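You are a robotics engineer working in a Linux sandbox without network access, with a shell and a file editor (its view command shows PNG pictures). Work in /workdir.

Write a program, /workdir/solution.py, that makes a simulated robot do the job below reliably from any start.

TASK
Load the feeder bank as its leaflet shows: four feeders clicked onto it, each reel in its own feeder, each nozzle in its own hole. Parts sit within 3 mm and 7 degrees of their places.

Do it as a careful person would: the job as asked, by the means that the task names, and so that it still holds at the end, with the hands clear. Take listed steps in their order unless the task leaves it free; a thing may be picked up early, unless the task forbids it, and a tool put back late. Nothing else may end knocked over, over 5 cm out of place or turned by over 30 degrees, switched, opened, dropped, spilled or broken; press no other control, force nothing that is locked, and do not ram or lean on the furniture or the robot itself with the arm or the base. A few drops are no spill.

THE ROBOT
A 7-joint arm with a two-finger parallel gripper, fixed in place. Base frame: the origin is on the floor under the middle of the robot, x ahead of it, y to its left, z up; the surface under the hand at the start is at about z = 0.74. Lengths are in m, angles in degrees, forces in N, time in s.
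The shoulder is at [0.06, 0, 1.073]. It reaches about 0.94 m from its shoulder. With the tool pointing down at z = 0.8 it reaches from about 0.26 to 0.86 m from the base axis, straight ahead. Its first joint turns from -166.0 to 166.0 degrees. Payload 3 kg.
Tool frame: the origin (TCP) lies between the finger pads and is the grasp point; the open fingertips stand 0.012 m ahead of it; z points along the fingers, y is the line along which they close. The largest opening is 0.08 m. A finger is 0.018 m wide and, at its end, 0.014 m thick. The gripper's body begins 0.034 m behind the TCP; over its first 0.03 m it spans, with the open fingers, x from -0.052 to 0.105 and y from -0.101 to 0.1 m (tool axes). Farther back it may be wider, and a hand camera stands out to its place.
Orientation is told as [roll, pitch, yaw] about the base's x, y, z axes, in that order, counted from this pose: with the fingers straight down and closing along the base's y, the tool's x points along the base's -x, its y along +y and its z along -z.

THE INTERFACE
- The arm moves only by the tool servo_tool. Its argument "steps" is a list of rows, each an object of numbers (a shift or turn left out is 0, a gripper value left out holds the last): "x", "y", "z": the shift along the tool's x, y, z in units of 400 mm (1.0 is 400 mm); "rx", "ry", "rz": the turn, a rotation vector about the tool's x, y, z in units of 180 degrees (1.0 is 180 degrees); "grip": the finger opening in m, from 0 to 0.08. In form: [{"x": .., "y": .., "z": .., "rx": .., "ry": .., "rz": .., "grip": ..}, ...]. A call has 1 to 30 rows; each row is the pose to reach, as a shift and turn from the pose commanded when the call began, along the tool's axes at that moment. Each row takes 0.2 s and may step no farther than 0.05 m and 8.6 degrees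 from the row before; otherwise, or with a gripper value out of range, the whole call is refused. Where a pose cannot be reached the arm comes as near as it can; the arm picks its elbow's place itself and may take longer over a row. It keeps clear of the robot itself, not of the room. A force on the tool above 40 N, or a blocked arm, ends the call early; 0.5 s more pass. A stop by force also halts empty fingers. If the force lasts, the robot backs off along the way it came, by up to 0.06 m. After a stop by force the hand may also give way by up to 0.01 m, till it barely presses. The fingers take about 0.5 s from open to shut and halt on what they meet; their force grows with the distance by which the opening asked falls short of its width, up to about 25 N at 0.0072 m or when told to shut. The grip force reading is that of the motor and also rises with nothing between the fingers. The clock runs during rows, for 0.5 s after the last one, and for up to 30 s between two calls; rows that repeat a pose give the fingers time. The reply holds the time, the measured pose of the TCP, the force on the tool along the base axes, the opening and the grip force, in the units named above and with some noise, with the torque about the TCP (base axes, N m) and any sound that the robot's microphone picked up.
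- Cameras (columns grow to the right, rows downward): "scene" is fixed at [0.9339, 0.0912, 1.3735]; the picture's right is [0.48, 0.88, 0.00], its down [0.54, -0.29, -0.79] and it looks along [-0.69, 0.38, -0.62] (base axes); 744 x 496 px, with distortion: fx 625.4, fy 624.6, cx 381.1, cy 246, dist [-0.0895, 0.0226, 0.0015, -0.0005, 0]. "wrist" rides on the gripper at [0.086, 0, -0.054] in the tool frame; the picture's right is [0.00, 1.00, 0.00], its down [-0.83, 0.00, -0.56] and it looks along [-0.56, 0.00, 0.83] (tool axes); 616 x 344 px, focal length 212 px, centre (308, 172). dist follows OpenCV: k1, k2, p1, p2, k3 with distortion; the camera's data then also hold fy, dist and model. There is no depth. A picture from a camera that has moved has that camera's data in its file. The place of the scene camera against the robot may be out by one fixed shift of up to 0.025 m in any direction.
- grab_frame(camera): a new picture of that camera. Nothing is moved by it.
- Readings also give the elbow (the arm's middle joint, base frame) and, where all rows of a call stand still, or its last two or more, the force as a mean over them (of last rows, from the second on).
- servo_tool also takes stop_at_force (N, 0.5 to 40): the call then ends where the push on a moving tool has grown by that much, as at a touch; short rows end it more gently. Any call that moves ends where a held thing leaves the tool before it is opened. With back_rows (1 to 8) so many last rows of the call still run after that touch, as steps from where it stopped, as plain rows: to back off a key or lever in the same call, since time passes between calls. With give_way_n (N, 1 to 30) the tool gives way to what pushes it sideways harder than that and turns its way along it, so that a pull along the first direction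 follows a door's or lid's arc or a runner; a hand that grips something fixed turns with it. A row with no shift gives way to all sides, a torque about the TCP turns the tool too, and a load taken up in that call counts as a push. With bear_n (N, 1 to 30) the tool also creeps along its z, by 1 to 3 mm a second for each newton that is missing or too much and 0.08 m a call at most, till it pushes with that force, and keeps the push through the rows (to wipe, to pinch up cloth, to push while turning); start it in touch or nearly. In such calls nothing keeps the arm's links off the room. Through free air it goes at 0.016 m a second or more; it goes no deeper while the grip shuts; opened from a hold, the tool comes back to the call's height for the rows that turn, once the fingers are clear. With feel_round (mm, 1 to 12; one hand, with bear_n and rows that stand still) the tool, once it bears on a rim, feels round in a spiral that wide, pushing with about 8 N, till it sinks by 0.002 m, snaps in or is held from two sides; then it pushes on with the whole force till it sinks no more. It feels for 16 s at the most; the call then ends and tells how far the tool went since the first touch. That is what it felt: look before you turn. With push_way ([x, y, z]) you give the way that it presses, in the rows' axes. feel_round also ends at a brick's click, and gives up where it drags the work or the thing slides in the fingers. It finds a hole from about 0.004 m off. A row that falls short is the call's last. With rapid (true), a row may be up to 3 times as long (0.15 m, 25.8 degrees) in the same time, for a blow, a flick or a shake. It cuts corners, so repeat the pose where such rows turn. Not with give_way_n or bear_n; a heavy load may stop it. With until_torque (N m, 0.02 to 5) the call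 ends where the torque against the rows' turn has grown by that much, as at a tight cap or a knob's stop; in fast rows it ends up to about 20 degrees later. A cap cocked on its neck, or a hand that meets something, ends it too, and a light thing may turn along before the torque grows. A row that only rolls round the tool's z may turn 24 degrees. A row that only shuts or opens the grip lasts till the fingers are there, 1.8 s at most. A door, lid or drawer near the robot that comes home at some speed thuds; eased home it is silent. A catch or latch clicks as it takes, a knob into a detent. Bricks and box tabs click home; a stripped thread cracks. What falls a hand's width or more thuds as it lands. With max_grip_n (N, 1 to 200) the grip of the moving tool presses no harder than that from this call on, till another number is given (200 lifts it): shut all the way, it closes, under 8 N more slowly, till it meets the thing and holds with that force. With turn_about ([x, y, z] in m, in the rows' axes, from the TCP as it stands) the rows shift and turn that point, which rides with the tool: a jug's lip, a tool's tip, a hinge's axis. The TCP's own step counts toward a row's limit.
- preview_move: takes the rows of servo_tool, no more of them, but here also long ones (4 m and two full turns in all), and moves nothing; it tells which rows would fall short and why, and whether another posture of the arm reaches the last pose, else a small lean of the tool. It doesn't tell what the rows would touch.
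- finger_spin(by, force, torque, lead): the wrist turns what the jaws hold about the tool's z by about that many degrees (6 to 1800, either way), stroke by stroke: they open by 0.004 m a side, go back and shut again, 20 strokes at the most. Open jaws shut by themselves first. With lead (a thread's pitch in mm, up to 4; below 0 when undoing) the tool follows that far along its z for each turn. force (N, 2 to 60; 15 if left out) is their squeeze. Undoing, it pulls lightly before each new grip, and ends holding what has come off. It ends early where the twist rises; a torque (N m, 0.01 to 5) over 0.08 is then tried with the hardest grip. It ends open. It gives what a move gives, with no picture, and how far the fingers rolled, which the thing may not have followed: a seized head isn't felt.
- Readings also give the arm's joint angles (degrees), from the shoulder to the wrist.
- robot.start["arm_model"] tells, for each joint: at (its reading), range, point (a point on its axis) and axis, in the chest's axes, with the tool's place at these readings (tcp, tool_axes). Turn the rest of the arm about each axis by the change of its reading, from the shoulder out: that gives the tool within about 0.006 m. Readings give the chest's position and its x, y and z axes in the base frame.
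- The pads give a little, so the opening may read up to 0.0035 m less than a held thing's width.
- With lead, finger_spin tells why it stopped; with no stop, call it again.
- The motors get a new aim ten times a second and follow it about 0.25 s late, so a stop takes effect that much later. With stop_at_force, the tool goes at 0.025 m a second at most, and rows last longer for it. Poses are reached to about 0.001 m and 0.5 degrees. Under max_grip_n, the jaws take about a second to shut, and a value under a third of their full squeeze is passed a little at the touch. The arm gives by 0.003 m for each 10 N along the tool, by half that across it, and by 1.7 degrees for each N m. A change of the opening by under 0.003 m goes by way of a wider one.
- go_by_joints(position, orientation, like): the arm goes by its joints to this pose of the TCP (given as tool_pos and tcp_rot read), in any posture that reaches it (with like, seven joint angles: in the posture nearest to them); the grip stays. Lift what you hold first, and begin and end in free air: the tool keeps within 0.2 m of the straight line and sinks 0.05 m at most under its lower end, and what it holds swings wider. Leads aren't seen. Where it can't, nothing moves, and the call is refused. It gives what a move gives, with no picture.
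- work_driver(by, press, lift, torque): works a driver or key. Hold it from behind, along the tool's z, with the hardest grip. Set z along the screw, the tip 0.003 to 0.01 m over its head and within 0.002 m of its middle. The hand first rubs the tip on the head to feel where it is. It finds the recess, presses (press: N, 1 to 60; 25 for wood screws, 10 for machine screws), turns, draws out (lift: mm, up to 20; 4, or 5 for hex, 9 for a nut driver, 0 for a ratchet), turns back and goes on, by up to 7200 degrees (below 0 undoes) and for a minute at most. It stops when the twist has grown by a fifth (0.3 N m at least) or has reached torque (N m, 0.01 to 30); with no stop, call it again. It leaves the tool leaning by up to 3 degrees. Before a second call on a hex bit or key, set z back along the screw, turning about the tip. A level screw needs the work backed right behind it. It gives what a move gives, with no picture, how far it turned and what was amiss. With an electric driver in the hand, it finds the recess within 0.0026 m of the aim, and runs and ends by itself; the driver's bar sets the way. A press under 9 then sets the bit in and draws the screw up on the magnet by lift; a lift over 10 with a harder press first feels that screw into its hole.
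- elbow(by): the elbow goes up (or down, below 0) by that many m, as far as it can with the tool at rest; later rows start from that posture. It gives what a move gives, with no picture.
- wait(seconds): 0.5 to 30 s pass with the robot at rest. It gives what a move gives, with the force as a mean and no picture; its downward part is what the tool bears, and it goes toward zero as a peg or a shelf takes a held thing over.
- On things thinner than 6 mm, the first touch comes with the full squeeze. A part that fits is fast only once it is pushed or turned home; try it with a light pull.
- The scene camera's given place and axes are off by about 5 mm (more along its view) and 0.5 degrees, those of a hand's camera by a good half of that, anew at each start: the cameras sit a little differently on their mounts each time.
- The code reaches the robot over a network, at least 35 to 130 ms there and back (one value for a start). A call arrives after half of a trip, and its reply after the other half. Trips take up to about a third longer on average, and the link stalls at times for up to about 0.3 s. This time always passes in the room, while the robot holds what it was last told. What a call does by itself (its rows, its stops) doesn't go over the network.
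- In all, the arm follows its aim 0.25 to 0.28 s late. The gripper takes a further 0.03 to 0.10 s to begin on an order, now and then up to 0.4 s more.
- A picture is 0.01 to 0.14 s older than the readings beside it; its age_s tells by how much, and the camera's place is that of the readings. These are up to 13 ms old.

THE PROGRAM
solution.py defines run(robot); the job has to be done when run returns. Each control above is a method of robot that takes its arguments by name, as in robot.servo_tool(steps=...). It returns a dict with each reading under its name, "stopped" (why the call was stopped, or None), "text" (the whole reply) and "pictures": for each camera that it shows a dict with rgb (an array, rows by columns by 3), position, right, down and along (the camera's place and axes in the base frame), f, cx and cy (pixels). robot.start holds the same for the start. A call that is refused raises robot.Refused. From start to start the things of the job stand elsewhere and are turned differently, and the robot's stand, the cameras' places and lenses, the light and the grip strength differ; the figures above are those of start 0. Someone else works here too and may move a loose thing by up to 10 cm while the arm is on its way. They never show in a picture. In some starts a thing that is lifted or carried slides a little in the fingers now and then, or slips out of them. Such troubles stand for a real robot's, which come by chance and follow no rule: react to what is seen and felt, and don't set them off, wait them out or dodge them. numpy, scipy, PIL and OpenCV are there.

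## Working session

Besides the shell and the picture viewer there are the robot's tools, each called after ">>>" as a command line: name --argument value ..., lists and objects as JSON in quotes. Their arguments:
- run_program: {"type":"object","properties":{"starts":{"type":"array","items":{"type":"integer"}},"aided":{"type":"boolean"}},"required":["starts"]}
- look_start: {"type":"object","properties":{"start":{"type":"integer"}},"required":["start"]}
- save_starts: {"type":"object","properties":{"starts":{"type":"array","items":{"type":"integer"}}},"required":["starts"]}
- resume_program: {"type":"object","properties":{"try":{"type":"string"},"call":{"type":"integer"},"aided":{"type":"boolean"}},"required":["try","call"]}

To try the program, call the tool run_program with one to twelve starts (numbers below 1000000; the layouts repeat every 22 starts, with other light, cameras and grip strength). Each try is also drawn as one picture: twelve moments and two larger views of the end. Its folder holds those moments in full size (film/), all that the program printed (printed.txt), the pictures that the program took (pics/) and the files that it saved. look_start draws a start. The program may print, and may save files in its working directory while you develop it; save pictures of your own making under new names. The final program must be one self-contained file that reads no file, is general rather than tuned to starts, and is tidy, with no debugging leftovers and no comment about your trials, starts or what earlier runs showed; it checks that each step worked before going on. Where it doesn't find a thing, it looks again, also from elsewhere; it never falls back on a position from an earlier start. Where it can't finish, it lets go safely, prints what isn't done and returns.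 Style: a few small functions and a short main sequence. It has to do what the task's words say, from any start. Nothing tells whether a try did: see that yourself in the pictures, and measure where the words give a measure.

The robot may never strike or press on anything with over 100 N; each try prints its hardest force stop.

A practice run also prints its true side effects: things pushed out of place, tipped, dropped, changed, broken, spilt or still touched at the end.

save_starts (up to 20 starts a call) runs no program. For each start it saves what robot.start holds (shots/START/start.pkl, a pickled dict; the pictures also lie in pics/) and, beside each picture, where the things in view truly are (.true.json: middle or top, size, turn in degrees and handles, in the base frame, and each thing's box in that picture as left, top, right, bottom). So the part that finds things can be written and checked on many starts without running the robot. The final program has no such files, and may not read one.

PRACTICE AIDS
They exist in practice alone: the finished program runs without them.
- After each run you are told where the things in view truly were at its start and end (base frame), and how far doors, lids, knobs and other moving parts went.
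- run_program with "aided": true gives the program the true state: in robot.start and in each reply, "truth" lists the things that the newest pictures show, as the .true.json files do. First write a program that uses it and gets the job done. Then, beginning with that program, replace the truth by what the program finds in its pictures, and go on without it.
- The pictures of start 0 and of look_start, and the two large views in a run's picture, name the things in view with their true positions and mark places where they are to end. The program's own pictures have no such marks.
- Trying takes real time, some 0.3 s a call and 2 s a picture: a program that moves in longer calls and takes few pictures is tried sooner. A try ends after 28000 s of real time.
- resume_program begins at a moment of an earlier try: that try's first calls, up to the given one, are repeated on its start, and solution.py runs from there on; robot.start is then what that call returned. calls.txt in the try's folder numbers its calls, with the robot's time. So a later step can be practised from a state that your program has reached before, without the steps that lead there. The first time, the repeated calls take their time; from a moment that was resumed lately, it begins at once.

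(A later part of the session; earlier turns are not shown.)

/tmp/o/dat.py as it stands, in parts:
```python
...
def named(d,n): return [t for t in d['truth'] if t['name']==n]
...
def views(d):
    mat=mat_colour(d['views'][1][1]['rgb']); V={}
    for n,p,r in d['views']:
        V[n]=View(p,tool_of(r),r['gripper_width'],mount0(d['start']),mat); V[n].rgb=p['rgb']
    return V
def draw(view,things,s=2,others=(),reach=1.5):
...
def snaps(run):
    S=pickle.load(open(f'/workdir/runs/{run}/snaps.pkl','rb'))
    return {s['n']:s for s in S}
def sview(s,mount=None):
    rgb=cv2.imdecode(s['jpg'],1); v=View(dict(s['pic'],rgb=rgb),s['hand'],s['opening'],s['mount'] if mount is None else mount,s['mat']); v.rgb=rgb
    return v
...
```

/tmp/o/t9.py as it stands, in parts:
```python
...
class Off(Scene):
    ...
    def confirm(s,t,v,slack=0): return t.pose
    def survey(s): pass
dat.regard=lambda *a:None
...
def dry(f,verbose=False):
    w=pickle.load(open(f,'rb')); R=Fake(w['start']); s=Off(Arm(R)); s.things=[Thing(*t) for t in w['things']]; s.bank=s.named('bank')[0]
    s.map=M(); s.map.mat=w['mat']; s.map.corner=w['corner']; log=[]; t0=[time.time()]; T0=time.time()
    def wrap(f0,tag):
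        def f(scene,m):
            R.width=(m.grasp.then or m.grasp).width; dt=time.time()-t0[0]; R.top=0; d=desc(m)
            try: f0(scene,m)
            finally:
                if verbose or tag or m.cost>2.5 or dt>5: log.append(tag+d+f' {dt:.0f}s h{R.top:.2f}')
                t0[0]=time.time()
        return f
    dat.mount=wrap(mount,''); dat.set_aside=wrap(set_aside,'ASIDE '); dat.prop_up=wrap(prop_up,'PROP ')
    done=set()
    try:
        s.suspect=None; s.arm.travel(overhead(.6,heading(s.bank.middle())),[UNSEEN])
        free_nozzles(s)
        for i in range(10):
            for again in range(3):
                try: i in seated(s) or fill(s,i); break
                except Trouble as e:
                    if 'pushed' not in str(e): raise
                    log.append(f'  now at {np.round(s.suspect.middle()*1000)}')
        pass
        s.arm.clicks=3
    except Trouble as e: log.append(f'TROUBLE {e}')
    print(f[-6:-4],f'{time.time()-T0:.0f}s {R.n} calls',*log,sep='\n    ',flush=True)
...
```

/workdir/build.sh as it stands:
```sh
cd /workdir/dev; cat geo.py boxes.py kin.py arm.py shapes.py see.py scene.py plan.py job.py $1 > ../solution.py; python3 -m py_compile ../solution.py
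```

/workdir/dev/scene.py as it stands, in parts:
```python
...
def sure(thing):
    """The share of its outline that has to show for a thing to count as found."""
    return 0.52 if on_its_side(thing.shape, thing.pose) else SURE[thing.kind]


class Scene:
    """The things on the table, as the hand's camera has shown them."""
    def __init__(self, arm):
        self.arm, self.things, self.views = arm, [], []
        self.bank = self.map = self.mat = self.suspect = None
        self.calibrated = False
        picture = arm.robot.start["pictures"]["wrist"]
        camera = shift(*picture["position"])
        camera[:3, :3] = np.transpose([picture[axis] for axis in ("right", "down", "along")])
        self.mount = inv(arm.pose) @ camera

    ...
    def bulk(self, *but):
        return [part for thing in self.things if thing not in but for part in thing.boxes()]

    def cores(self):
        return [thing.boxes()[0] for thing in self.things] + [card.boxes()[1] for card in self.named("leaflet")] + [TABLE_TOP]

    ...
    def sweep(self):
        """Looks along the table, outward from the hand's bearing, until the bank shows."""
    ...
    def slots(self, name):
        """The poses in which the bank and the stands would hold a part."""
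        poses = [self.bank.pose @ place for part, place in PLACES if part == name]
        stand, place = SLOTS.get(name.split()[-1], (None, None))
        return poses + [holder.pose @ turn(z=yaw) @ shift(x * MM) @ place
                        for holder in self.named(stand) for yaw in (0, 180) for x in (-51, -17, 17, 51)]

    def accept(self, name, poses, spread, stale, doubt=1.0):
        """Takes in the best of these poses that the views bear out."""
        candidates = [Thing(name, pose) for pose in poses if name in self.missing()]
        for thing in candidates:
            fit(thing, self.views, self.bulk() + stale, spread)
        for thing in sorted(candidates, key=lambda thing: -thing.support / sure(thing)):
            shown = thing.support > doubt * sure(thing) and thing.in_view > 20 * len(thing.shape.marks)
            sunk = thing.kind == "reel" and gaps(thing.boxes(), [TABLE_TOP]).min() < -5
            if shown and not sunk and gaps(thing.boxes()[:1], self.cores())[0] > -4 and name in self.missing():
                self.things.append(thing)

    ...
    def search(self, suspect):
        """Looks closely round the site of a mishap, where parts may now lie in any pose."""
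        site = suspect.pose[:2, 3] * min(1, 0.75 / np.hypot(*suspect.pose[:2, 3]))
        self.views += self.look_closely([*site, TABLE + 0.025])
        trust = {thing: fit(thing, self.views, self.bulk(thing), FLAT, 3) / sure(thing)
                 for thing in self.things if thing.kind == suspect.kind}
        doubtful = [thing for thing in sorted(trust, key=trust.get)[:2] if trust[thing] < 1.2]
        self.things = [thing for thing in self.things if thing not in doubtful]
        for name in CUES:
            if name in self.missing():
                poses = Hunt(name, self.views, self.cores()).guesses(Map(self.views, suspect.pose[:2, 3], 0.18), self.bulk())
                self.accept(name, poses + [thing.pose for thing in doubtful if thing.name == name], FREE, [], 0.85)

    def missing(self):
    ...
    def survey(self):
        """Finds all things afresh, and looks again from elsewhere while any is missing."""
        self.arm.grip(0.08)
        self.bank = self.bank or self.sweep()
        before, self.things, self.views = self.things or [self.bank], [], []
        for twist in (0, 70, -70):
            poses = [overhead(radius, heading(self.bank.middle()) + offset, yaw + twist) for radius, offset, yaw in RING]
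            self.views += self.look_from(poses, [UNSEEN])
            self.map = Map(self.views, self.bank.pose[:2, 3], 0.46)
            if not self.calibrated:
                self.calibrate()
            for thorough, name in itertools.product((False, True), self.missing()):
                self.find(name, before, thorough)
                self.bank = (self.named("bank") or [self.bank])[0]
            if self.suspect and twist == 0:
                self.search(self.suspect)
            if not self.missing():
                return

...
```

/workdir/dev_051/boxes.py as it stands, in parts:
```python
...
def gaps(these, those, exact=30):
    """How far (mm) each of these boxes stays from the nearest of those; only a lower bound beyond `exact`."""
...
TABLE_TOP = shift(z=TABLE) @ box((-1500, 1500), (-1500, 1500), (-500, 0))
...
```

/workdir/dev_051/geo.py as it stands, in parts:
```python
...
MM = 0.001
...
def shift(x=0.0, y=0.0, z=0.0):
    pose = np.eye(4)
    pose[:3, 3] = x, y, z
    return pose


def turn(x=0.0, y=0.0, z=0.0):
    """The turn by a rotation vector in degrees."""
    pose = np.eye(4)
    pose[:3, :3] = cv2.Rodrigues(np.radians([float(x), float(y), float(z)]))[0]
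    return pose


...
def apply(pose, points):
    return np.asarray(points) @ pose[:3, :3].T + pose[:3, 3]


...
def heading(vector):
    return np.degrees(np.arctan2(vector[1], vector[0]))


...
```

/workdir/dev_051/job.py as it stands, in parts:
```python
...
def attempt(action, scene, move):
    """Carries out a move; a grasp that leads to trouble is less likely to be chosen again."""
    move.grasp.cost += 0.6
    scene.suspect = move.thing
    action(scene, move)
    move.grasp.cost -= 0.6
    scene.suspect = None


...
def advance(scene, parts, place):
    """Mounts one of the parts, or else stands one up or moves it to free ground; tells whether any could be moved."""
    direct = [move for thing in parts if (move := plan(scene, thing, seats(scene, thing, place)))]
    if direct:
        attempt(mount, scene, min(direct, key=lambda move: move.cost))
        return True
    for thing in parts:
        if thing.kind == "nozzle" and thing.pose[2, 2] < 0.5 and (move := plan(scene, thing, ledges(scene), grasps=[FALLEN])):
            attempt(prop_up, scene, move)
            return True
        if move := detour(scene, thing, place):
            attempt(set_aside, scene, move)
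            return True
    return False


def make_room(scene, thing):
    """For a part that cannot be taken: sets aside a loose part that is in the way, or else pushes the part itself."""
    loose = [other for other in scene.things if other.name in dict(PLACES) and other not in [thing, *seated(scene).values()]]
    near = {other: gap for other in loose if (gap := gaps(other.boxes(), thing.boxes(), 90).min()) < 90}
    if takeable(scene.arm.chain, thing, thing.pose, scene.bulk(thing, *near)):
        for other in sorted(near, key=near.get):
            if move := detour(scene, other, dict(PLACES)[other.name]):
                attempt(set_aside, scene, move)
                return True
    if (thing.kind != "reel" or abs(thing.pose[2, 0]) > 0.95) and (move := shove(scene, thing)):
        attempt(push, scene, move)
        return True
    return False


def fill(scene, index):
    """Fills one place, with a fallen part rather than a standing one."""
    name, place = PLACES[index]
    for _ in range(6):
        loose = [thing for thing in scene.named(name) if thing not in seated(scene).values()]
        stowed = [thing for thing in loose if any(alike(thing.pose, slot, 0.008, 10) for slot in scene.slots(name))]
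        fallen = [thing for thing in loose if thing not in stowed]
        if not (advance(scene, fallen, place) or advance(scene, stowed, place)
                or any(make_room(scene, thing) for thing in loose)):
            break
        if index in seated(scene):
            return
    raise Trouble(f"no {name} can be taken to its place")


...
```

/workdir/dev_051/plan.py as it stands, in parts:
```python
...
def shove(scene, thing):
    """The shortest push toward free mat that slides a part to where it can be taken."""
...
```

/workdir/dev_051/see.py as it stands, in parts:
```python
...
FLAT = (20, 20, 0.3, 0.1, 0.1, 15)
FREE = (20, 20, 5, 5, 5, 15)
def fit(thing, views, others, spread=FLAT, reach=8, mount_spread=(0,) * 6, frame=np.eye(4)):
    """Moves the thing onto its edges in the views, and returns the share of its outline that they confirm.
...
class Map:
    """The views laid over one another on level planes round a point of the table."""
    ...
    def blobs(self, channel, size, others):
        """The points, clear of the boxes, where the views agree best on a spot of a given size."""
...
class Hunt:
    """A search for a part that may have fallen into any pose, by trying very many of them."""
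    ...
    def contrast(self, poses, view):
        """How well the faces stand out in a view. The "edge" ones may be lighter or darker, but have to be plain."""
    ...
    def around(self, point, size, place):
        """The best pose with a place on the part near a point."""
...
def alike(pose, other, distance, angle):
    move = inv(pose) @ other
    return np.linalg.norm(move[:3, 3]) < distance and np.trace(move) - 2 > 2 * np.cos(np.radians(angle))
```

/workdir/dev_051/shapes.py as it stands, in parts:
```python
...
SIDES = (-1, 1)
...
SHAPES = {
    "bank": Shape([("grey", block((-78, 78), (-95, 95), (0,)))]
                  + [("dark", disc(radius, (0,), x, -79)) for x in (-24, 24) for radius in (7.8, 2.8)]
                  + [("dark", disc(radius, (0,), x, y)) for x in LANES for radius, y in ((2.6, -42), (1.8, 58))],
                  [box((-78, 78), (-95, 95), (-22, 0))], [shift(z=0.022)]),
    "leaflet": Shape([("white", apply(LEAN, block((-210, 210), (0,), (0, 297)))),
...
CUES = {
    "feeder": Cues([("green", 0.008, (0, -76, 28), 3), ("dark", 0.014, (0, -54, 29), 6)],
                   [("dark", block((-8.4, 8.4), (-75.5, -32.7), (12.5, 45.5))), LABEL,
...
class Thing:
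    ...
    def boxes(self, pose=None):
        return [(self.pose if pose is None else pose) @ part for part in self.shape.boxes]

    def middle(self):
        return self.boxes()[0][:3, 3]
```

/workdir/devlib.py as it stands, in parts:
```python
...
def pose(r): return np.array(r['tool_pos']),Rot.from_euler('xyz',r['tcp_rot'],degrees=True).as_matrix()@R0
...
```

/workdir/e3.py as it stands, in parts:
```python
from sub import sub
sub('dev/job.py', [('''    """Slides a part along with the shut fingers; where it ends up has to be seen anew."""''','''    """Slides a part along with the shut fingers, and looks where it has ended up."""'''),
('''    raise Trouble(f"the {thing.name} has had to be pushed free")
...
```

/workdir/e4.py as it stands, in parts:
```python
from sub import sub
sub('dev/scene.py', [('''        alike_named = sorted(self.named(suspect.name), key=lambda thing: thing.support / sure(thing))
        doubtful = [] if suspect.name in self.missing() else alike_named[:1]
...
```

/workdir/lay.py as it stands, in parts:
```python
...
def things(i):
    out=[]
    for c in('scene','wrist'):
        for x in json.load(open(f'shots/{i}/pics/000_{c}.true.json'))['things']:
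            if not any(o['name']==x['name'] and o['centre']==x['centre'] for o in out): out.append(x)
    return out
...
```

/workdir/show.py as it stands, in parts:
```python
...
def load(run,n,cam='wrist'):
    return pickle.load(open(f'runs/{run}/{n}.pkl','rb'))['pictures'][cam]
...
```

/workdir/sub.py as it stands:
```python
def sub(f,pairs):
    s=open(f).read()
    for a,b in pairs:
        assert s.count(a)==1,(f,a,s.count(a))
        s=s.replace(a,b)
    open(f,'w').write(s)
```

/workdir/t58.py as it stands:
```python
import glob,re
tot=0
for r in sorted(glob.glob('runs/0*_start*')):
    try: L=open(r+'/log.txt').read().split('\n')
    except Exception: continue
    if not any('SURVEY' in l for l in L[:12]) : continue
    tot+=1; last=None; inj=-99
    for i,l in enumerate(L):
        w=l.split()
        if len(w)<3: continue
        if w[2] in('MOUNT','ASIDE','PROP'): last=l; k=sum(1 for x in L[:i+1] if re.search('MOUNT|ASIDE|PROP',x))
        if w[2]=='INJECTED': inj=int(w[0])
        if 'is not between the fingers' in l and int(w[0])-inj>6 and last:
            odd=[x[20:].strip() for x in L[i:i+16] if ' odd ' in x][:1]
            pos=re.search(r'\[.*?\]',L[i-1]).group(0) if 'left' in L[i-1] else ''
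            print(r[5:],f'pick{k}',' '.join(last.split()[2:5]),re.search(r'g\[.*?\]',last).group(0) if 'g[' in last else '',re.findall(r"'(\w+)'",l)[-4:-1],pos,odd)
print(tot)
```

```bash
cd /workdir; cat > t68.py <<'EOF'
from dat import *
def setup(run,n):
    S=snaps(run); d=pickle.load(open(f'runs/{run}/search{n:04d}.pkl','rb'))
    m=[int(l.split()[0]) for l in open(f'runs/{run}/log.txt') if ('SEARCHED' in l or 'SURVEY' in l) and int(l.split()[0])>=n]
    ring=[s for k,s in S.items() if k<=n][-6:]; close=[s for k,s in S.items() if n<k<=m[0] and s['hand'][2,3]<1.0][:4]
    sc=Scene.__new__(Scene); sc.things=[]
    for nm,P,sup in d['things']: t=Thing(nm,P); t.support=sup; sc.things.append(t)
    sc.bank=sc.named('bank')[0]; sc.views=[sview(s) for s in ring+close]
    return sc,Thing(*d['suspect'])
def d(t): return f"{t.name} {t.middle()*1000} up{t.pose[2,:3]} s{t.support:.2f}/{t.in_view}"
if __name__=='__main__':
    sc,su=setup(sys.argv[1],int(sys.argv[2]))
    for t in sc.things:
        if t.kind==su.kind:
            print(d(t)); a=copy.copy(t); fit(a,sc.views,sc.bulk(t),FLAT,3); print('   ',d(a)); a=copy.copy(t); fit(a,sc.views,sc.bulk(t),FREE,8); print('   ',d(a))
    w=min(sc.named(su.name),key=lambda t:t.support/sure(t),default=None); sc.things=[t for t in sc.things if t is not w]
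    H=Hunt(su.name,sc.views,sc.cores()); A=Map(sc.views,su.pose[:2,3],.18)
    for ch,size,place,count in H.cues.blobs:
        for p in A.blobs(ch,size,sc.bulk()+[TABLE_TOP])[:count]:
            t=Thing(su.name,H.around(p,size,place)); fit(t,sc.views,sc.bulk(),FREE); print(ch,p*1000,d(t),gaps(t.boxes()[:1],sc.cores()))
EOF
python3 t68.py 052_start97 239; python3 t68.py 051_start87 82; grep 052/ v/s_new.txt
```

```text
feeder [614.38  49.27 783.79] up[0. 0. 1.] s0.54/0
    feeder [613.89  49.96 783.48] up[ 0. -0.  1.] s0.57/2420
    feeder [614.42  49.08 782.67] up[ 0.03 -0.02  1.  ] s0.60/2358
feeder [496.22 106.16 775.24] up[0. 0. 1.] s0.48/0
    feeder [495.81 106.68 775.  ] up[ 0. -0.  1.] s0.57/2731
    feeder [495.73 106.53 774.6 ] up[ 0.   -0.01  1.  ] s0.58/2719
feeder [477.21 140.59 775.05] up[0. 0. 1.] s0.41/0
    feeder [478.29 141.02 775.13] up[0. 0. 1.] s0.35/2533
    feeder [478.2  139.62 777.09] up[0.04 0.02 1.  ] s0.35/2486
green [631.95 267.43 857.  ] feeder [561.28 256.44 837.44] up[-0.34 -0.42 -0.84] s0.16/1344 [-0.98]
green [550.95 -17.57 815.  ] feeder [546.52  47.85 848.94] up[-0.35  0.39 -0.85] s0.11/1530 [0.54]
green [565.95 255.43 845.  ] feeder [562.54 195.49 888.65] up[ 0.59  0.5  -0.64] s0.16/1584 [34.33]
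dark [274.95 309.43 794.  ] feeder [329.67 332.35 814.99] up[ 0.84  0.34 -0.43] s0.09/642 [32.5]
dark [274.95 309.43 830.  ] feeder [320.9  292.65 863.24] up[ 0.83  0.49 -0.26] s0.19/400 [59.85]
dark [274.95 306.43 842.  ] feeder [268.89 241.99 837.92] up[-0.78 -0.18 -0.6 ] s0.12/448 [54.2]
dark [274.95 105.43 761.  ] feeder [326.7  150.13 776.73] up[ 0.4   0.15 -0.9 ] s0.17/1057 [2.19]
dark [274.95 306.43 857.  ] feeder [269.78 240.34 839.2 ] up[-0.7  -0.21 -0.68] s0.15/434 [54.57]
dark [289.95 300.43 851.  ] feeder [357.32 331.78 851.38] up[ 0.77 -0.01 -0.63] s0.10/560 [76.76]
feeder [357.15 492.88 774.78] up[ 0. -0.  1.] s0.44/0
    feeder [357.36 492.64 774.51] up[ 0. -0.  1.] s0.44/2384
    feeder [356.29 492.74 774.03] up[-0.05  0.    1.  ] s0.46/2250
feeder [289.85 490.84 774.72] up[ 0. -0.  1.] s0.40/0
    feeder [290.21 490.62 774.19] up[ 0. -0.  1.] s0.43/1975
    feeder [289.64 490.33 772.62] up[-0.04 -0.02  1.  ] s0.45/1900
feeder [322.96 491.81 774.8 ] up[0. 0. 1.] s0.39/0
    feeder [323.33 491.65 774.4 ] up[0. 0. 1.] s0.42/2051
    feeder [323.06 491.78 773.7 ] up[-0.01  0.01  1.  ] s0.43/2011
feeder [559.49 380.34 768.68] up[-0.98 -0.02  0.19] s0.64/0
    feeder [559.42 380.42 768.86] up[-0.98 -0.02  0.19] s0.65/2379
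    feeder [559.4  380.35 768.94] up[-0.98 -0.03  0.2 ] s0.65/2379
green [725.01 406.38 764.  ] feeder [687.29 467.11 797.51] up[-0.65  0.43 -0.63] s0.20/883 [-5.9]
green [368.01 364.38 851.  ] feeder [419.1  372.64 806.05] up[ 0.4  -0.6  -0.69] s0.11/1290 [-12.24]
green [368.01 367.38 845.  ] feeder [430.24 373.62 813.58] up[ 0.43 -0.33 -0.84] s0.10/1440 [8.36]
dark [368.01 112.38 851.  ] feeder [352.07 161.35 855.95] up[ 0.86 -0.02 -0.52] s0.21/662 [95.59]
dark [524.01 376.38 767.  ] feeder [466.67 370.22 801.31] up[-0.3   0.35 -0.89] s0.16/1639 [-0.68]
dark [686.01 469.38 827.  ] feeder [638.23 440.11 829.45] up[ 0.64 -0.07 -0.77] s0.15/1258 [10.52]
dark [596.01 364.38 770.  ] feeder [596.16 407.51 787.99] up[ 0.07 -0.06 -1.  ] s0.15/1359 [-4.13]
dark [563.01 469.38 767.  ] feeder [575.14 436.7  814.17] up[ 0.56  0.72 -0.4 ] s0.13/1448 [-9.45]
dark [380.01 112.38 857.  ] feeder [400.48 148.01 882.39] up[ 0.7   0.29 -0.66] s0.11/559 [89.51]
052/101 198 fee: feef s0.59 t93 e-1
052/97 239 fee: miss['feeder'] 
052/97 359 fee: miss['feeder'] 
052/97 475 fee: miss['feeder'] 
```

```bash
cd /workdir; cat > t69.py <<'EOF'
from t68 import *
sc,su=setup('052_start97',239)
g=min(sc.named(su.name),key=lambda t:t.support/sure(t)); sc.things.remove(g)
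T=[]
for roll in range(-60,61,15):
  for x in (-.02,-.01,0,.01):
    t=Thing('feeder',g.pose@shift(x,0,.022)@turn(y=roll)@shift(z=-.022)); fit(t,sc.views,sc.bulk(),(20,20,5,10,10,15)); T.append(t)
T.sort(key=lambda t:-t.support); K=[]
for t in T:
    if not any(alike(t.pose,k.pose,.004,6) for k in K): K.append(t)
for t in K[:5]: print(d(t))
A=Map(sc.views,su.pose[:2,3],.18)
for ch,size,place in (('dark',.014,(0,-54,29)),('dark',.008,(0,-54,29)),('green',.008,(0,-76,28)),('light',.008,(0,-56,46)),('light',.005,(0,-56,46)),('white',.008,(0,-56,46))):
    B=A.blobs(ch,size,sc.bulk()+[TABLE_TOP])
    print(ch,size,len(B),[np.nonzero(np.linalg.norm(B-apply(t.pose,np.array(place)*MM),axis=1)<.014)[0][:3] for t in K[:2]])
H=Hunt('feeder',sc.views,sc.cores())
for t in K[:2]+[g]: print(np.mean([H.contrast(t.pose[None],v) for v in H.views]))
for size in (.014,.03,.05):
    t0=time.time(); t=Thing('feeder',H.around(apply(g.pose,[0,-.054,.029]),size,(0,-54,29))); t1=time.time(); fit(t,sc.views,sc.bulk(),FREE); print(size,d(t),t1-t0,time.time()-t1)
EOF
python3 t69.py
```

```text
feeder [480.19 128.49 776.34] up[-0.28 -0.    0.96] s0.55/2517
feeder [468.94 154.   775.55] up[-0.61 -0.01  0.79] s0.50/2531
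feeder [487.3  132.34 775.9 ] up[-0.23 -0.01  0.97] s0.46/2546
feeder [478.26 134.89 775.09] up[-0.53  0.    0.85] s0.39/2442
feeder [471.5  151.96 780.25] up[-0.6   0.05  0.8 ] s0.39/2529
dark 0.014 227 [array([], dtype=int64), array([27])]
dark 0.008 209 [array([20]), array([], dtype=int64)]
green 0.008 240 [array([18]), array([27, 51])]
light 0.008 208 [array([1]), array([8])]
light 0.005 207 [array([1, 3]), array([13, 18])]
white 0.008 221 [array([], dtype=int64), array([], dtype=int64)]
0.12544866
0.25664878
0.22672446
0.014 feeder [473.15 149.6  786.88] up[ 0.61 -0.02 -0.79] s0.32/1478 0.8333001136779785 0.36327266693115234
0.03 feeder [472.84 150.21 785.27] up[ 0.63 -0.06 -0.78] s0.32/1503 1.3248803615570068 0.29970645904541016
0.05 feeder [483.17 130.61 812.32] up[-0.2   0.07 -0.98] s0.18/1514 0.7181739807128906 0.43863677978515625
```

```bash
cd /workdir; cat > e5.py <<'EOF'
from sub import sub
sub('dev/scene.py', [('''        trust = {thing: fit(thing, self.views, self.bulk(thing), FLAT, 3) / sure(thing)
                 for thing in self.things if thing.kind == suspect.kind}
        doubtful = [thing for thing in sorted(trust, key=trust.get)[:2] if trust[thing] < 1.2]
''','''        trust = {thing: fit(thing, self.views, self.bulk(thing), FLAT, 3) / sure(thing) for thing in self.named(suspect.name)}
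        doubtful = sorted(trust, key=trust.get)[:1]
'''),
('''                self.accept(name, poses + [thing.pose for thing in doubtful if thing.name == name], FREE, [], 0.85)
''','''                poses += self.leanings(name, suspect) + [thing.pose for thing in doubtful if thing.name == name]
                self.accept(name, poses, FREE, [], 0.85)
'''),
('''    def accept(self, name''','''    def leanings(self, name, suspect):
        """The poses of a part that leans over in or beside a free slot near the site of a mishap."""
        core = SHAPES[name].boxes[0]
        poses = [slot @ shift(x, 0, core[2, 3]) @ turn(y=roll * side) @ shift(z=-core[2, 3])
                 for slot in self.slots(name) if np.linalg.norm((slot - suspect.pose)[:2, 3]) < 0.15
                 for x, roll, side in itertools.product((-0.011, 0, 0.011), (15, 35, 55), SIDES)]
        return [pose for pose in poses if gaps([pose @ core], self.cores())[0] > -8]

    def accept(self, name''')])
sub('dev/shapes.py', [('(0, -76, 28), 3), ("dark", 0.014, (0, -54, 29), 6)','(0, -76, 28), 4), ("dark", 0.014, (0, -54, 29), 10)')])
EOF
python3 e5.py; export OMP_NUM_THREADS=1 OPENBLAS_NUM_THREADS=1; time python3 t67.py '*' > v/s_new.txt 2>&1; grep 'miss\|!!\|052/' v/s_new.txt
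```

```text
Still running in the background as job /tmp/bash_jobs.1000/1aae8956a3b5 (pid 2775).
```

```bash
cd /workdir; cat /tmp/bash_jobs.1000/1aae8956a3b5/stdout /tmp/bash_jobs.1000/1aae8956a3b5/stderr; grep -h 'odd\|INJ\|TROUBLE' runs/047_start79/log.txt | cut -c1-120 | sed -n 1,12p; grep -h 'odd\|INJ' runs/048_start80/log.txt | head -3;  grep -h 'odd\|INJ' runs/047_start76/log.txt | tail -3
```

```text
047/76 434 whi: miss['white reel'] 
048/74 342 fee: feef s0.37 t1 e17!!
048/74 420 fee: feef s0.33 t4 e16!!
048/74 498 fee: miss['feeder'] 
048/75 88 fee: miss['feeder'] 
048/80 226 fee: miss['feeder'] 
048/80 304 fee: miss['feeder'] 
048/80 382 fee: miss['feeder'] feef s0.56 t88 e0
049/82 446 blu: miss['red reel'] blur s0.80 t19 e0
052/101 198 fee: feef s0.59 t93 e-1
052/97 239 fee: feef s0.55 t17 e-1; feef s0.49 t38 e-1
052/97 359 fee: feef s0.50 t24 e-1; feef s0.51 t48 e-1
052/97 475 fee: feef s0.52 t20 e-1; feef s0.57 t67 e-1

real	18m34.908s
user	34m37.562s
sys	0m41.069s
  98  156.9 INJECTED DROP feeder [216 487 900] []
 103  156.9 TROUBLE mount the feeder is not between the fingers ['mount', 'bring', 'travel', 'jump', 'note']
 145  246.9    odd tape feeder [0.138, 0.484, 0.777] 1.0 71 [0.737, 0.817]
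 245  398.4 TROUBLE mount the feeder does not go in ['mount', 'insert']
 375  597.3    odd tape feeder [0.236, 0.373, 0.816] -31.0 90 [0.74, 0.892]
 430  725.0 TROUBLE mount the feeder does not go in ['mount', 'insert']
 520  889.1    odd tape feeder [0.238, 0.374, 0.816] -32.0 90 [0.74, 0.892]
 541  937.4 TROUBLE mount the feeder is not between the fingers ['mount', 'bring', 'travel', 'jump', 'note']
 604 1074.8    odd tape feeder [0.145, 0.373, 0.757] 91.0 93 [0.739, 0.775]
 656 1156.4 TROUBLE pick the feeder is not where it should be ['pick', 'confirm']
 714 1289.1    odd tape feeder [0.291, 0.582, 0.816] 180.0 90 [0.74, 0.892]
 961 1606.8 INJECTED DROP blue reel [512 476 966] ['heard: thud']
 202  330.1 INJECTED DROP feeder [378 431 899] ['heard: snap']
 283  520.6    odd tape feeder [0.351, 0.509, 0.813] -2.0 89 [0.803, 0.824]
 361  733.2    odd tape feeder [0.351, 0.509, 0.813] -2.0 89 [0.803, 0.824]
  92  188.0    odd tape feeder [0.164, 0.534, 0.774] -2.0 14 [0.745, 0.802]
 140  307.0    odd tape feeder [0.129, 0.572, 0.762] -107.0 90 [0.753, 0.771]
 410  644.0 INJECTED DROP white reel [372 530 960] ['heard: thud']
```

```bash
cd /workdir; cat > e6.py <<'EOF'
from sub import sub
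sub('dev/scene.py', [('''                poses += self.leanings(name, suspect) + [thing.pose for thing in doubtful if thing.name == name]
                self.accept(name, poses, FREE, [], 0.85)
''','''                poses += [thing.pose for thing in doubtful if thing.name == name]
                for guesses, doubt in ((poses, 1.15), (self.leanings(name, suspect), 1.15), (poses, 0.85)):
                    self.accept(name, guesses, FREE, [], doubt)
''')])
EOF
python3 e6.py; sh build.sh trace.py
```

```text
(no output)
```

>>> run_program --starts '[97]' --aided true

```text
start 97: the program ran to its end; ended at 895 s after 736 calls; force stops 0; side effects: none; picture: runs/053_start97/film.png
truly, at the start (base frame, m): feeder bank middle [0.619, 0.028, 0.751], turned -43.0 degrees; mini reel middle [0.742, -0.144, 0.793], turned -17.0 degrees; mini reel middle [0.677, -0.125, 0.793], turned -17.0 degrees; mini reel middle [0.774, -0.154, 0.793], turned -17.0 degrees; mini reel middle [0.709, -0.134, 0.793], turned -17.0 degrees; placer nozzle middle [0.879, -0.117, 0.756], turned -152.0 degrees; placer nozzle middle [0.495, -0.034, 0.756], turned 57.0 degrees; tape feeder middle [0.444, 0.242, 0.753], turned -144.0 degrees; tape feeder middle [0.456, 0.161, 0.772], turned -54.0 degrees; tape feeder middle [0.476, 0.134, 0.772], turned -54.0 degrees; tape feeder middle [0.496, 0.106, 0.772], turned -54.0 degrees; feeder stand middle [0.466, 0.147, 0.746], turned -54.0 degrees; feeder bank leaflet middle [0.749, 0.223, 0.873], turned -42.0 degrees
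truly, at the end (base frame, m): feeder bank middle [0.618, 0.028, 0.751], turned -43.0 degrees; mini reel middle [0.601, 0.089, 0.824], turned -43.0 degrees; mini reel middle [0.628, 0.064, 0.824], turned -43.0 degrees; mini reel middle [0.654, 0.04, 0.824], turned -43.0 degrees; mini reel middle [0.68, 0.016, 0.824], turned -43.0 degrees; placer nozzle middle [0.547, -0.014, 0.768], turned -56.0 degrees; placer nozzle middle [0.582, -0.046, 0.768], turned 60.0 degrees; tape feeder middle [0.613, 0.049, 0.781], turned -43.0 degrees; tape feeder middle [0.64, 0.025, 0.781], turned -43.0 degrees; tape feeder middle [0.587, 0.074, 0.781], turned -43.0 degrees; tape feeder middle [0.666, 0.001, 0.781], turned -43.0 degrees; reel stand middle [0.716, -0.169, 0.751], turned -17.0 degrees; thumb nut middle [1.018, -0.374, 0.83], turned -45.0 degrees
Looking again: the views of the bank do not agree.
Looking again: the feeder is not between the fingers.
Looking again: the feeder is not where it should be.
The bank is loaded.
```

```bash
cd /workdir; grep -v 'held feeder' runs/053_start97/log.txt | sed -n '20,52p' | cut -c1-165; cat > t70.py <<'EOF'
from dat import *
S=snaps('053_start97'); v=sview(S[6]); sh=SHAPES['bank']; T=[]
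for g in Map([v],S[6]['hand'][:2,3],.33).guesses(sh,sh.rests[0],3,[TABLE_TOP]):
    t=Thing('bank',g); fit(t,[v],[],(20,20,10,.5,.5,15)); print(t.middle(),heading(t.pose[:3,0]),t.support,t.in_view); T.append(t)
cv2.imwrite('v/a.png',draw(v,T[:1],1.5))
EOF
python3 t70.py; grep -h -m1 'fit bank' runs/05[12]_*/log.txt | awk '{printf "%s ", $5}'
```

```text
 171  221.9    fit feeder  0.53/271 [1.6 -0.1 1.1] [0.0 -0.8 0.0] TRUE[0.2 -0.0 -0.6] yaw120.0 tilt90
 188  240.2    fit bank  0.77/84 [0.1 -0.0 -0.0] [0.0 0.0 -0.0] TRUE[-0.1 0.8 0.4] yaw-43.0 tilt0
 195  247.0    . servo [610.9 45.6 804.0] F [-0.2 1.3 -1.9] w 0.0177 [] touch7 
 196  247.8    . servo [610.9 46.1 804.0] F [-0.9 1.2 2.1] w 0.0177 ['heard: snap']  
 203  253.7    fit feeder  0.53/271 [0.2 0.2 0.1] [-0.0 0.0 -0.0] TRUE[-0.1 -0.4 0.3] yaw-43.0 tilt0
 203  253.7 MOUNT feeder cost 1.4 w18 g[0 -5 41] lean 0/0 to [641 25 762] cpu40
 207  258.1    fit feeder  0.61/272 [-0.4 0.2 0.1] [0.0 -0.0 0.2] TRUE[0.2 -0.2 0.2] yaw-54.0 tilt0
 223  273.4    fit bank  0.88/116 [-0.1 0.1 -0.1] [-0.0 -0.0 -0.0] TRUE[0.0 -0.8 0.5] yaw-43.0 tilt0
 230  280.6    . servo [636.9 21.3 804.0] F [-0.1 -0.2 0.5] w 0.0177 [] touch9 
 233  283.7    . servo [636.0 21.0 803.9] F [-0.1 0.4 0.4] w 0.022 ['heard: pop']  
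 238  287.0    fit feeder  0.56/273 [-0.7 -0.3 0.1] [0.0 0.0 0.1] TRUE[0.1 0.1 1.3] yaw-43.0 tilt1
 238  287.0 MOUNT feeder cost 1.3 w18 g[0 -5 41] lean 0/0 to [588 74 762] cpu40
 241  290.5    fit feeder  0.59/272 [-0.5 0.4 0.1] [0.0 -0.0 0.3] TRUE[-0.2 -0.0 0.4] yaw-54.0 tilt0
 257  306.9    fit bank  0.81/72 [-0.3 0.3 0.0] [-0.0 0.0 0.1] TRUE[-0.5 -0.2 0.4] yaw-43.0 tilt0
 264  314.0    . servo [584.1 70.6 802.6] F [0.9 0.9 -2.0] w 0.0178 ['heard: snap'] touch8 
 272  320.6    fit feeder  0.58/272 [-0.3 -0.1 0.1] [-0.0 0.0 -0.0] TRUE[-0.5 -0.1 0.3] yaw-43.0 tilt0
 272  320.6 MOUNT feeder cost 0.9 w18 g[0 -5 41] lean 0/0 to [667 0 762] cpu41
 275  323.2    fit feeder  0.65/272 [-0.5 0.4 0.1] [0.0 0.0 0.4] TRUE[0.3 -0.0 0.5] yaw-54.0 tilt0
 286  334.0    . go_by [491.7 103.2 901.1] F [0.2 -0.5 0.3] w 0.0186 ['heard: thud']  
 287  335.2    . go_by [534.1 84.8 901.3] F [-1.2 -2.9 -2.5] w 0.0 [] the held thing left the tool; the commanded pose is now the measured one posture off 25
 287  335.2 TROUBLE mount the feeder is not between the fingers ['mount', 'bring', 'travel', 'jump', 'note']
 287  335.2 LET GO None
 306  358.6 SEARCH feeder [538 88 860] missing [] ['0.53', '0.53', '0.52', '0.61'] cpu58
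 326  398.2 SEARCHED feeder 0.61 [505.2 146.0 762.1] yaw-47.6 up[1.00 -0.01 -0.02] TRUE[0.4 0.4 0.9] yaw-121.0 tilt90 cpu76
 326  398.2 SURVEY 10 views; missing [] cpu76 banb:0.91 leal:0.83 fees:0.58 rees:0.71 feef:0.59 feef:0.63 feef:0.62 whir:0.56 blur:0.66 yelr:0.64 redr:0.68 gren:0.78
 326  398.2    odd tape feeder [0.492, 0.161, 0.762] -121.0 90 [0.753, 0.771]
 326  398.2 ASIDE feeder cost 5.2 w45 g[6 -36 22] lean 5/85 to [508 -92 816] cpu78
 331  422.6    fit feeder  0.51/226 [-0.0 0.9 0.7] [0.3 0.0 -0.0] TRUE[0.4 -0.4 0.3] yaw-121.0 tilt90
 359  450.7    . servo [484.9 -97.4 858.0] F [-0.1 0.4 -0.9] w 0.0455 [] touch8 
 367  457.1    fit feeder  0.22/203 [-0.2 -0.0 -3.7] [-0.0 0.0 0.0] TRUE[-10.4 -0.0 2.9] yaw120.0 tilt90
 367  457.1 TROUBLE set_aside the feeder is not where it should be ['set_aside', 'put_down', 'confirm']
 367  457.1 LET GO None
 388  481.8 SEARCH feeder [508 -92 816] missing ['feeder'] ['0.55', '0.54', '0.52'] cpu104
[0.74 0.31 0.75] -78.99734120675588 0.261266189288801 170
[0.76 0.38 0.75] 158.67902093005327 0.26307609293480655 158
[0.63 0.04 0.75] 136.7446460416588 0.4706475916605156 115
0.91/172 0.73/172 0.32/172 0.32/172 0.90/171 0.91/172 0.90/164 0.25/172 0.85/166 0.91/172 0.30/172 0.82/172 0.79/141 0.91/159 0.84/167 0.88/172 0.91/172 0.77/164 0.28/172 0.24/154 0.47/115 0.38/155 0.89/168 
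```

```bash
cd /workdir; cat > t71.py <<'EOF'
from t68 import *
import t9
for n,m in ((239,296),(475,532)):
    sc,su=setup('052_start97',n); close=sc.views[6:]; sc.views=sc.views[:6]; sc.look_closely=lambda p:close; t0=time.time(); sc.search(su); print(time.time()-t0,[d(t) for t in sc.named('feeder')][2:])
    w=pickle.load(open(f'runs/052_start97/world{m:04d}.pkl','rb')); w['things']=[(t.name,t.pose) for t in sc.things]; pickle.dump(w,open('v/d97.pkl','wb')); t9.dry('v/d97.pkl')
EOF
python3 t71.py; python3 t58.py 2>&1 | cut -c1-150 | tail -22; echo "def drops(rng):
    a = int(rng.integers(1, 4)); return {('feeder', a + k): rng.uniform(0.3, 4.5) for k in (0, 3, 6)}" > dev/d4.py
```

```text
52.499282121658325 ['feeder [479.96 128.73 776.45] up[-0.3  -0.    0.95] s0.55/2512', 'feeder [468.91 154.   775.39] up[-0.61 -0.02  0.79] s0.49/2528']
97
    37s 334 calls
    PUSH feef c2.1 w0 g[6,96,40] lean0/0 35s h1.07
    feef c5.7 w25 g[0,-5,45] lean31/0 1s h0.90
    feef c6.1 w32 g[0,-5,41] lean10/0 0s h0.90
    press none none 0.0 0.0 0.0 0.0 none none
65.22087860107422 ['feeder [482.19 126.   775.62] up[-0.35 -0.01  0.94] s0.52/2437']
97
    31s 96 calls
    PUSH feef c2.2 w0 g[6,96,40] lean0/0 30s h1.07
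    TROUBLE no feeder can be taken to its place
014_start3 pick13 MOUNT green nozzle g[0 0 32] ['mount', 'pick', 'slide']  []
019_start44 pick11 MOUNT orange nozzle g[0 0 34] ['bring', 'travel', 'jump'] [388.8 428.0 870.4] []
019_start49 pick1 ASIDE feeder cost g[-12 -36 22] ['travel', 'creep', 'jump']  []
025_start44 pick6 MOUNT orange nozzle g[0 0 34] ['bring', 'travel', 'jump']  []
031_start52 pick10 MOUNT red reel g[0 0 41] ['travel', 'creep', 'jump']  []
031_start58 pick4 MOUNT feeder cost g[0 -5 41] ['pick', 'slide'] [212.2 667.1 820.2] []
039_start77 pick6 ASIDE feeder cost g[-12 62 22] ['bring', 'travel', 'jump'] [502.6 490.3 869.3] ['ape feeder [0.406, 0.486, 0.809] 76.0 144 [0.743, 0
039_start79 pick1 MOUNT feeder cost g[0 -5 41] ['pick', 'slide']  []
039_start81 pick6 MOUNT white reel g[0 0 41] ['travel', 'creep', 'jump']  ['ini reel [0.29, 0.555, 0.805] -45.0 20 [0.753, 0.858]']
047_start79 pick6 MOUNT feeder cost g[0 -45 45] ['bring', 'travel', 'jump'] [257.8 399.5 926.9] ['ape feeder [0.145, 0.373, 0.757] 91.0 93 [0.739, 0.7
048_start74 pick2 MOUNT feeder cost g[0 -5 41] ['pick', 'slide'] [485.1 180.3 820.3] ['ape feeder [0.399, 0.212, 0.749] -40.0 90 [0.74, 0.758]']
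048_start74 pick7 MOUNT feeder cost g[0 -45 41] ['bring', 'travel', 'jump'] [481.2 -103.4 953.8] ['ape feeder [0.319, -0.274, 0.009] 167.0 90 [0.0, 0.
048_start80 pick2 MOUNT feeder cost g[0 -5 41] ['pick', 'slide'] [284.3 595.3 822.1] []
048_start81 pick6 MOUNT white reel g[0 0 41] ['pick', 'slide']  []
051_start87 pick1 ASIDE feeder cost g[-8 -36 22] ['enter', 'creep', 'jump']  []
051_start95 pick4 MOUNT feeder cost g[0 -5 41] ['pick', 'slide']  []
052_start101 pick4 MOUNT feeder cost g[0 -5 41] ['travel', 'creep', 'jump'] [203.2 497.4 900.9] []
052_start97 pick4 MOUNT feeder cost g[0 -5 41] ['travel', 'creep', 'jump']  []
053_start97 pick6 MOUNT feeder cost g[0 -5 41] ['bring', 'travel', 'jump'] [534.1 84.8 901.3] ['ape feeder [0.492, 0.161, 0.762] -121.0 90 [0.753, 0.7
76
```

```bash
cd /workdir; cat > e7.py <<'EOF'
from sub import sub
sub('dev/scene.py', [('(self.leanings(name, suspect), 1.15)','(self.leanings(name, suspect), 1.05)')])
sub('dev/job.py', [('''    """For a part that cannot be taken: sets aside a loose part that is in the way, or else pushes the part itself."""''',
'''    """Sets aside a loose part that keeps the hand from taking this one; tells whether there was any."""'''),
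('''    if (thing.kind != "reel" or abs(thing.pose[2, 0]) > 0.95) and (move := shove(scene, thing)):
        attempt(push, scene, move)
        return True
    return False
''','''    return False


def dislodge(scene, fallen):
    """Pushes one of the fallen parts, the flattest first, to where it can be taken; tells whether any could be pushed."""
    for thing in sorted(fallen, key=lambda thing: -abs(thing.pose[2, 0])):
        if (thing.kind != "reel" or abs(thing.pose[2, 0]) > 0.95) and (move := shove(scene, thing)):
            attempt(push, scene, move)
            return True
    return False
'''),
('''                or any(make_room(scene, thing) for thing in loose)):''','''                or any(make_room(scene, thing) for thing in loose) or dislodge(scene, fallen)):''')])
EOF
python3 e7.py; python3 t71.py; sh build.sh "trace.py d4.py"
```

```text
50.7724027633667 ['feeder [479.96 128.73 776.45] up[-0.3  -0.    0.95] s0.55/2512', 'feeder [468.91 154.   775.39] up[-0.61 -0.02  0.79] s0.49/2528']
97
    66s 361 calls
    PUSH feef c1.0 w0 g[-12,92,37] lean0/0 25s h1.07
    feef c3.8 w18 g[0,-45,41] lean40/15 0s h0.95
    PUSH feef c1.2 w0 g[-5,100,39] lean0/0 40s h1.07
    press none none 0.0 0.0 0.0 0.0 none none
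52.48520016670227 ['feeder [482.19 126.   775.62] up[-0.35 -0.01  0.94] s0.52/2437', 'feeder [465.54 160.92 768.62] up[-0.92 -0.01  0.39] s0.57/2050']
97
    77s 441 calls
    PUSH feef c1.1 w0 g[-13,-97,24] lean20/20 30s h1.07
    ASIDE feef c7.2 w45 g[-6,62,22] lean23/5 3s h0.96
    ASIDE feef c9.0 w45 g[-8,10,22] lean18/72 3s h0.87
    PUSH feef c1.3 w0 g[-9,96,29] lean0/0 40s h1.07
    press none none 0.0 0.0 0.0 0.0 none none
```

```bash
cd /workdir; cat > e8.py <<'EOF'
from sub import sub
sub('dev/scene.py', [('        self.calibrated = False\n        picture','        self.calibrated = self.fresh = False\n        picture'),
('''        self.bank = self.bank or self.sweep()
''','''        self.bank, self.fresh = self.bank or self.sweep(), True
''')])
sub('dev/job.py', [('    scene.suspect = move.thing\n','    scene.suspect, scene.fresh = move.thing, False\n'),
(' or dislodge(scene, fallen)):',' or scene.fresh and dislodge(scene, fallen)):')])
sub('t9.py',[('def survey(s): pass','def survey(s): s.fresh=True'),("                    if 'pushed' not in str(e): raise\n                    log.append(f'  now at {np.round(s.suspect.middle()*1000)}')","                    if s.fresh: raise\n                    s.fresh=True")])
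EOF
python3 e8.py; sh build.sh "trace.py d4.py"
```

```text
(no output)
```

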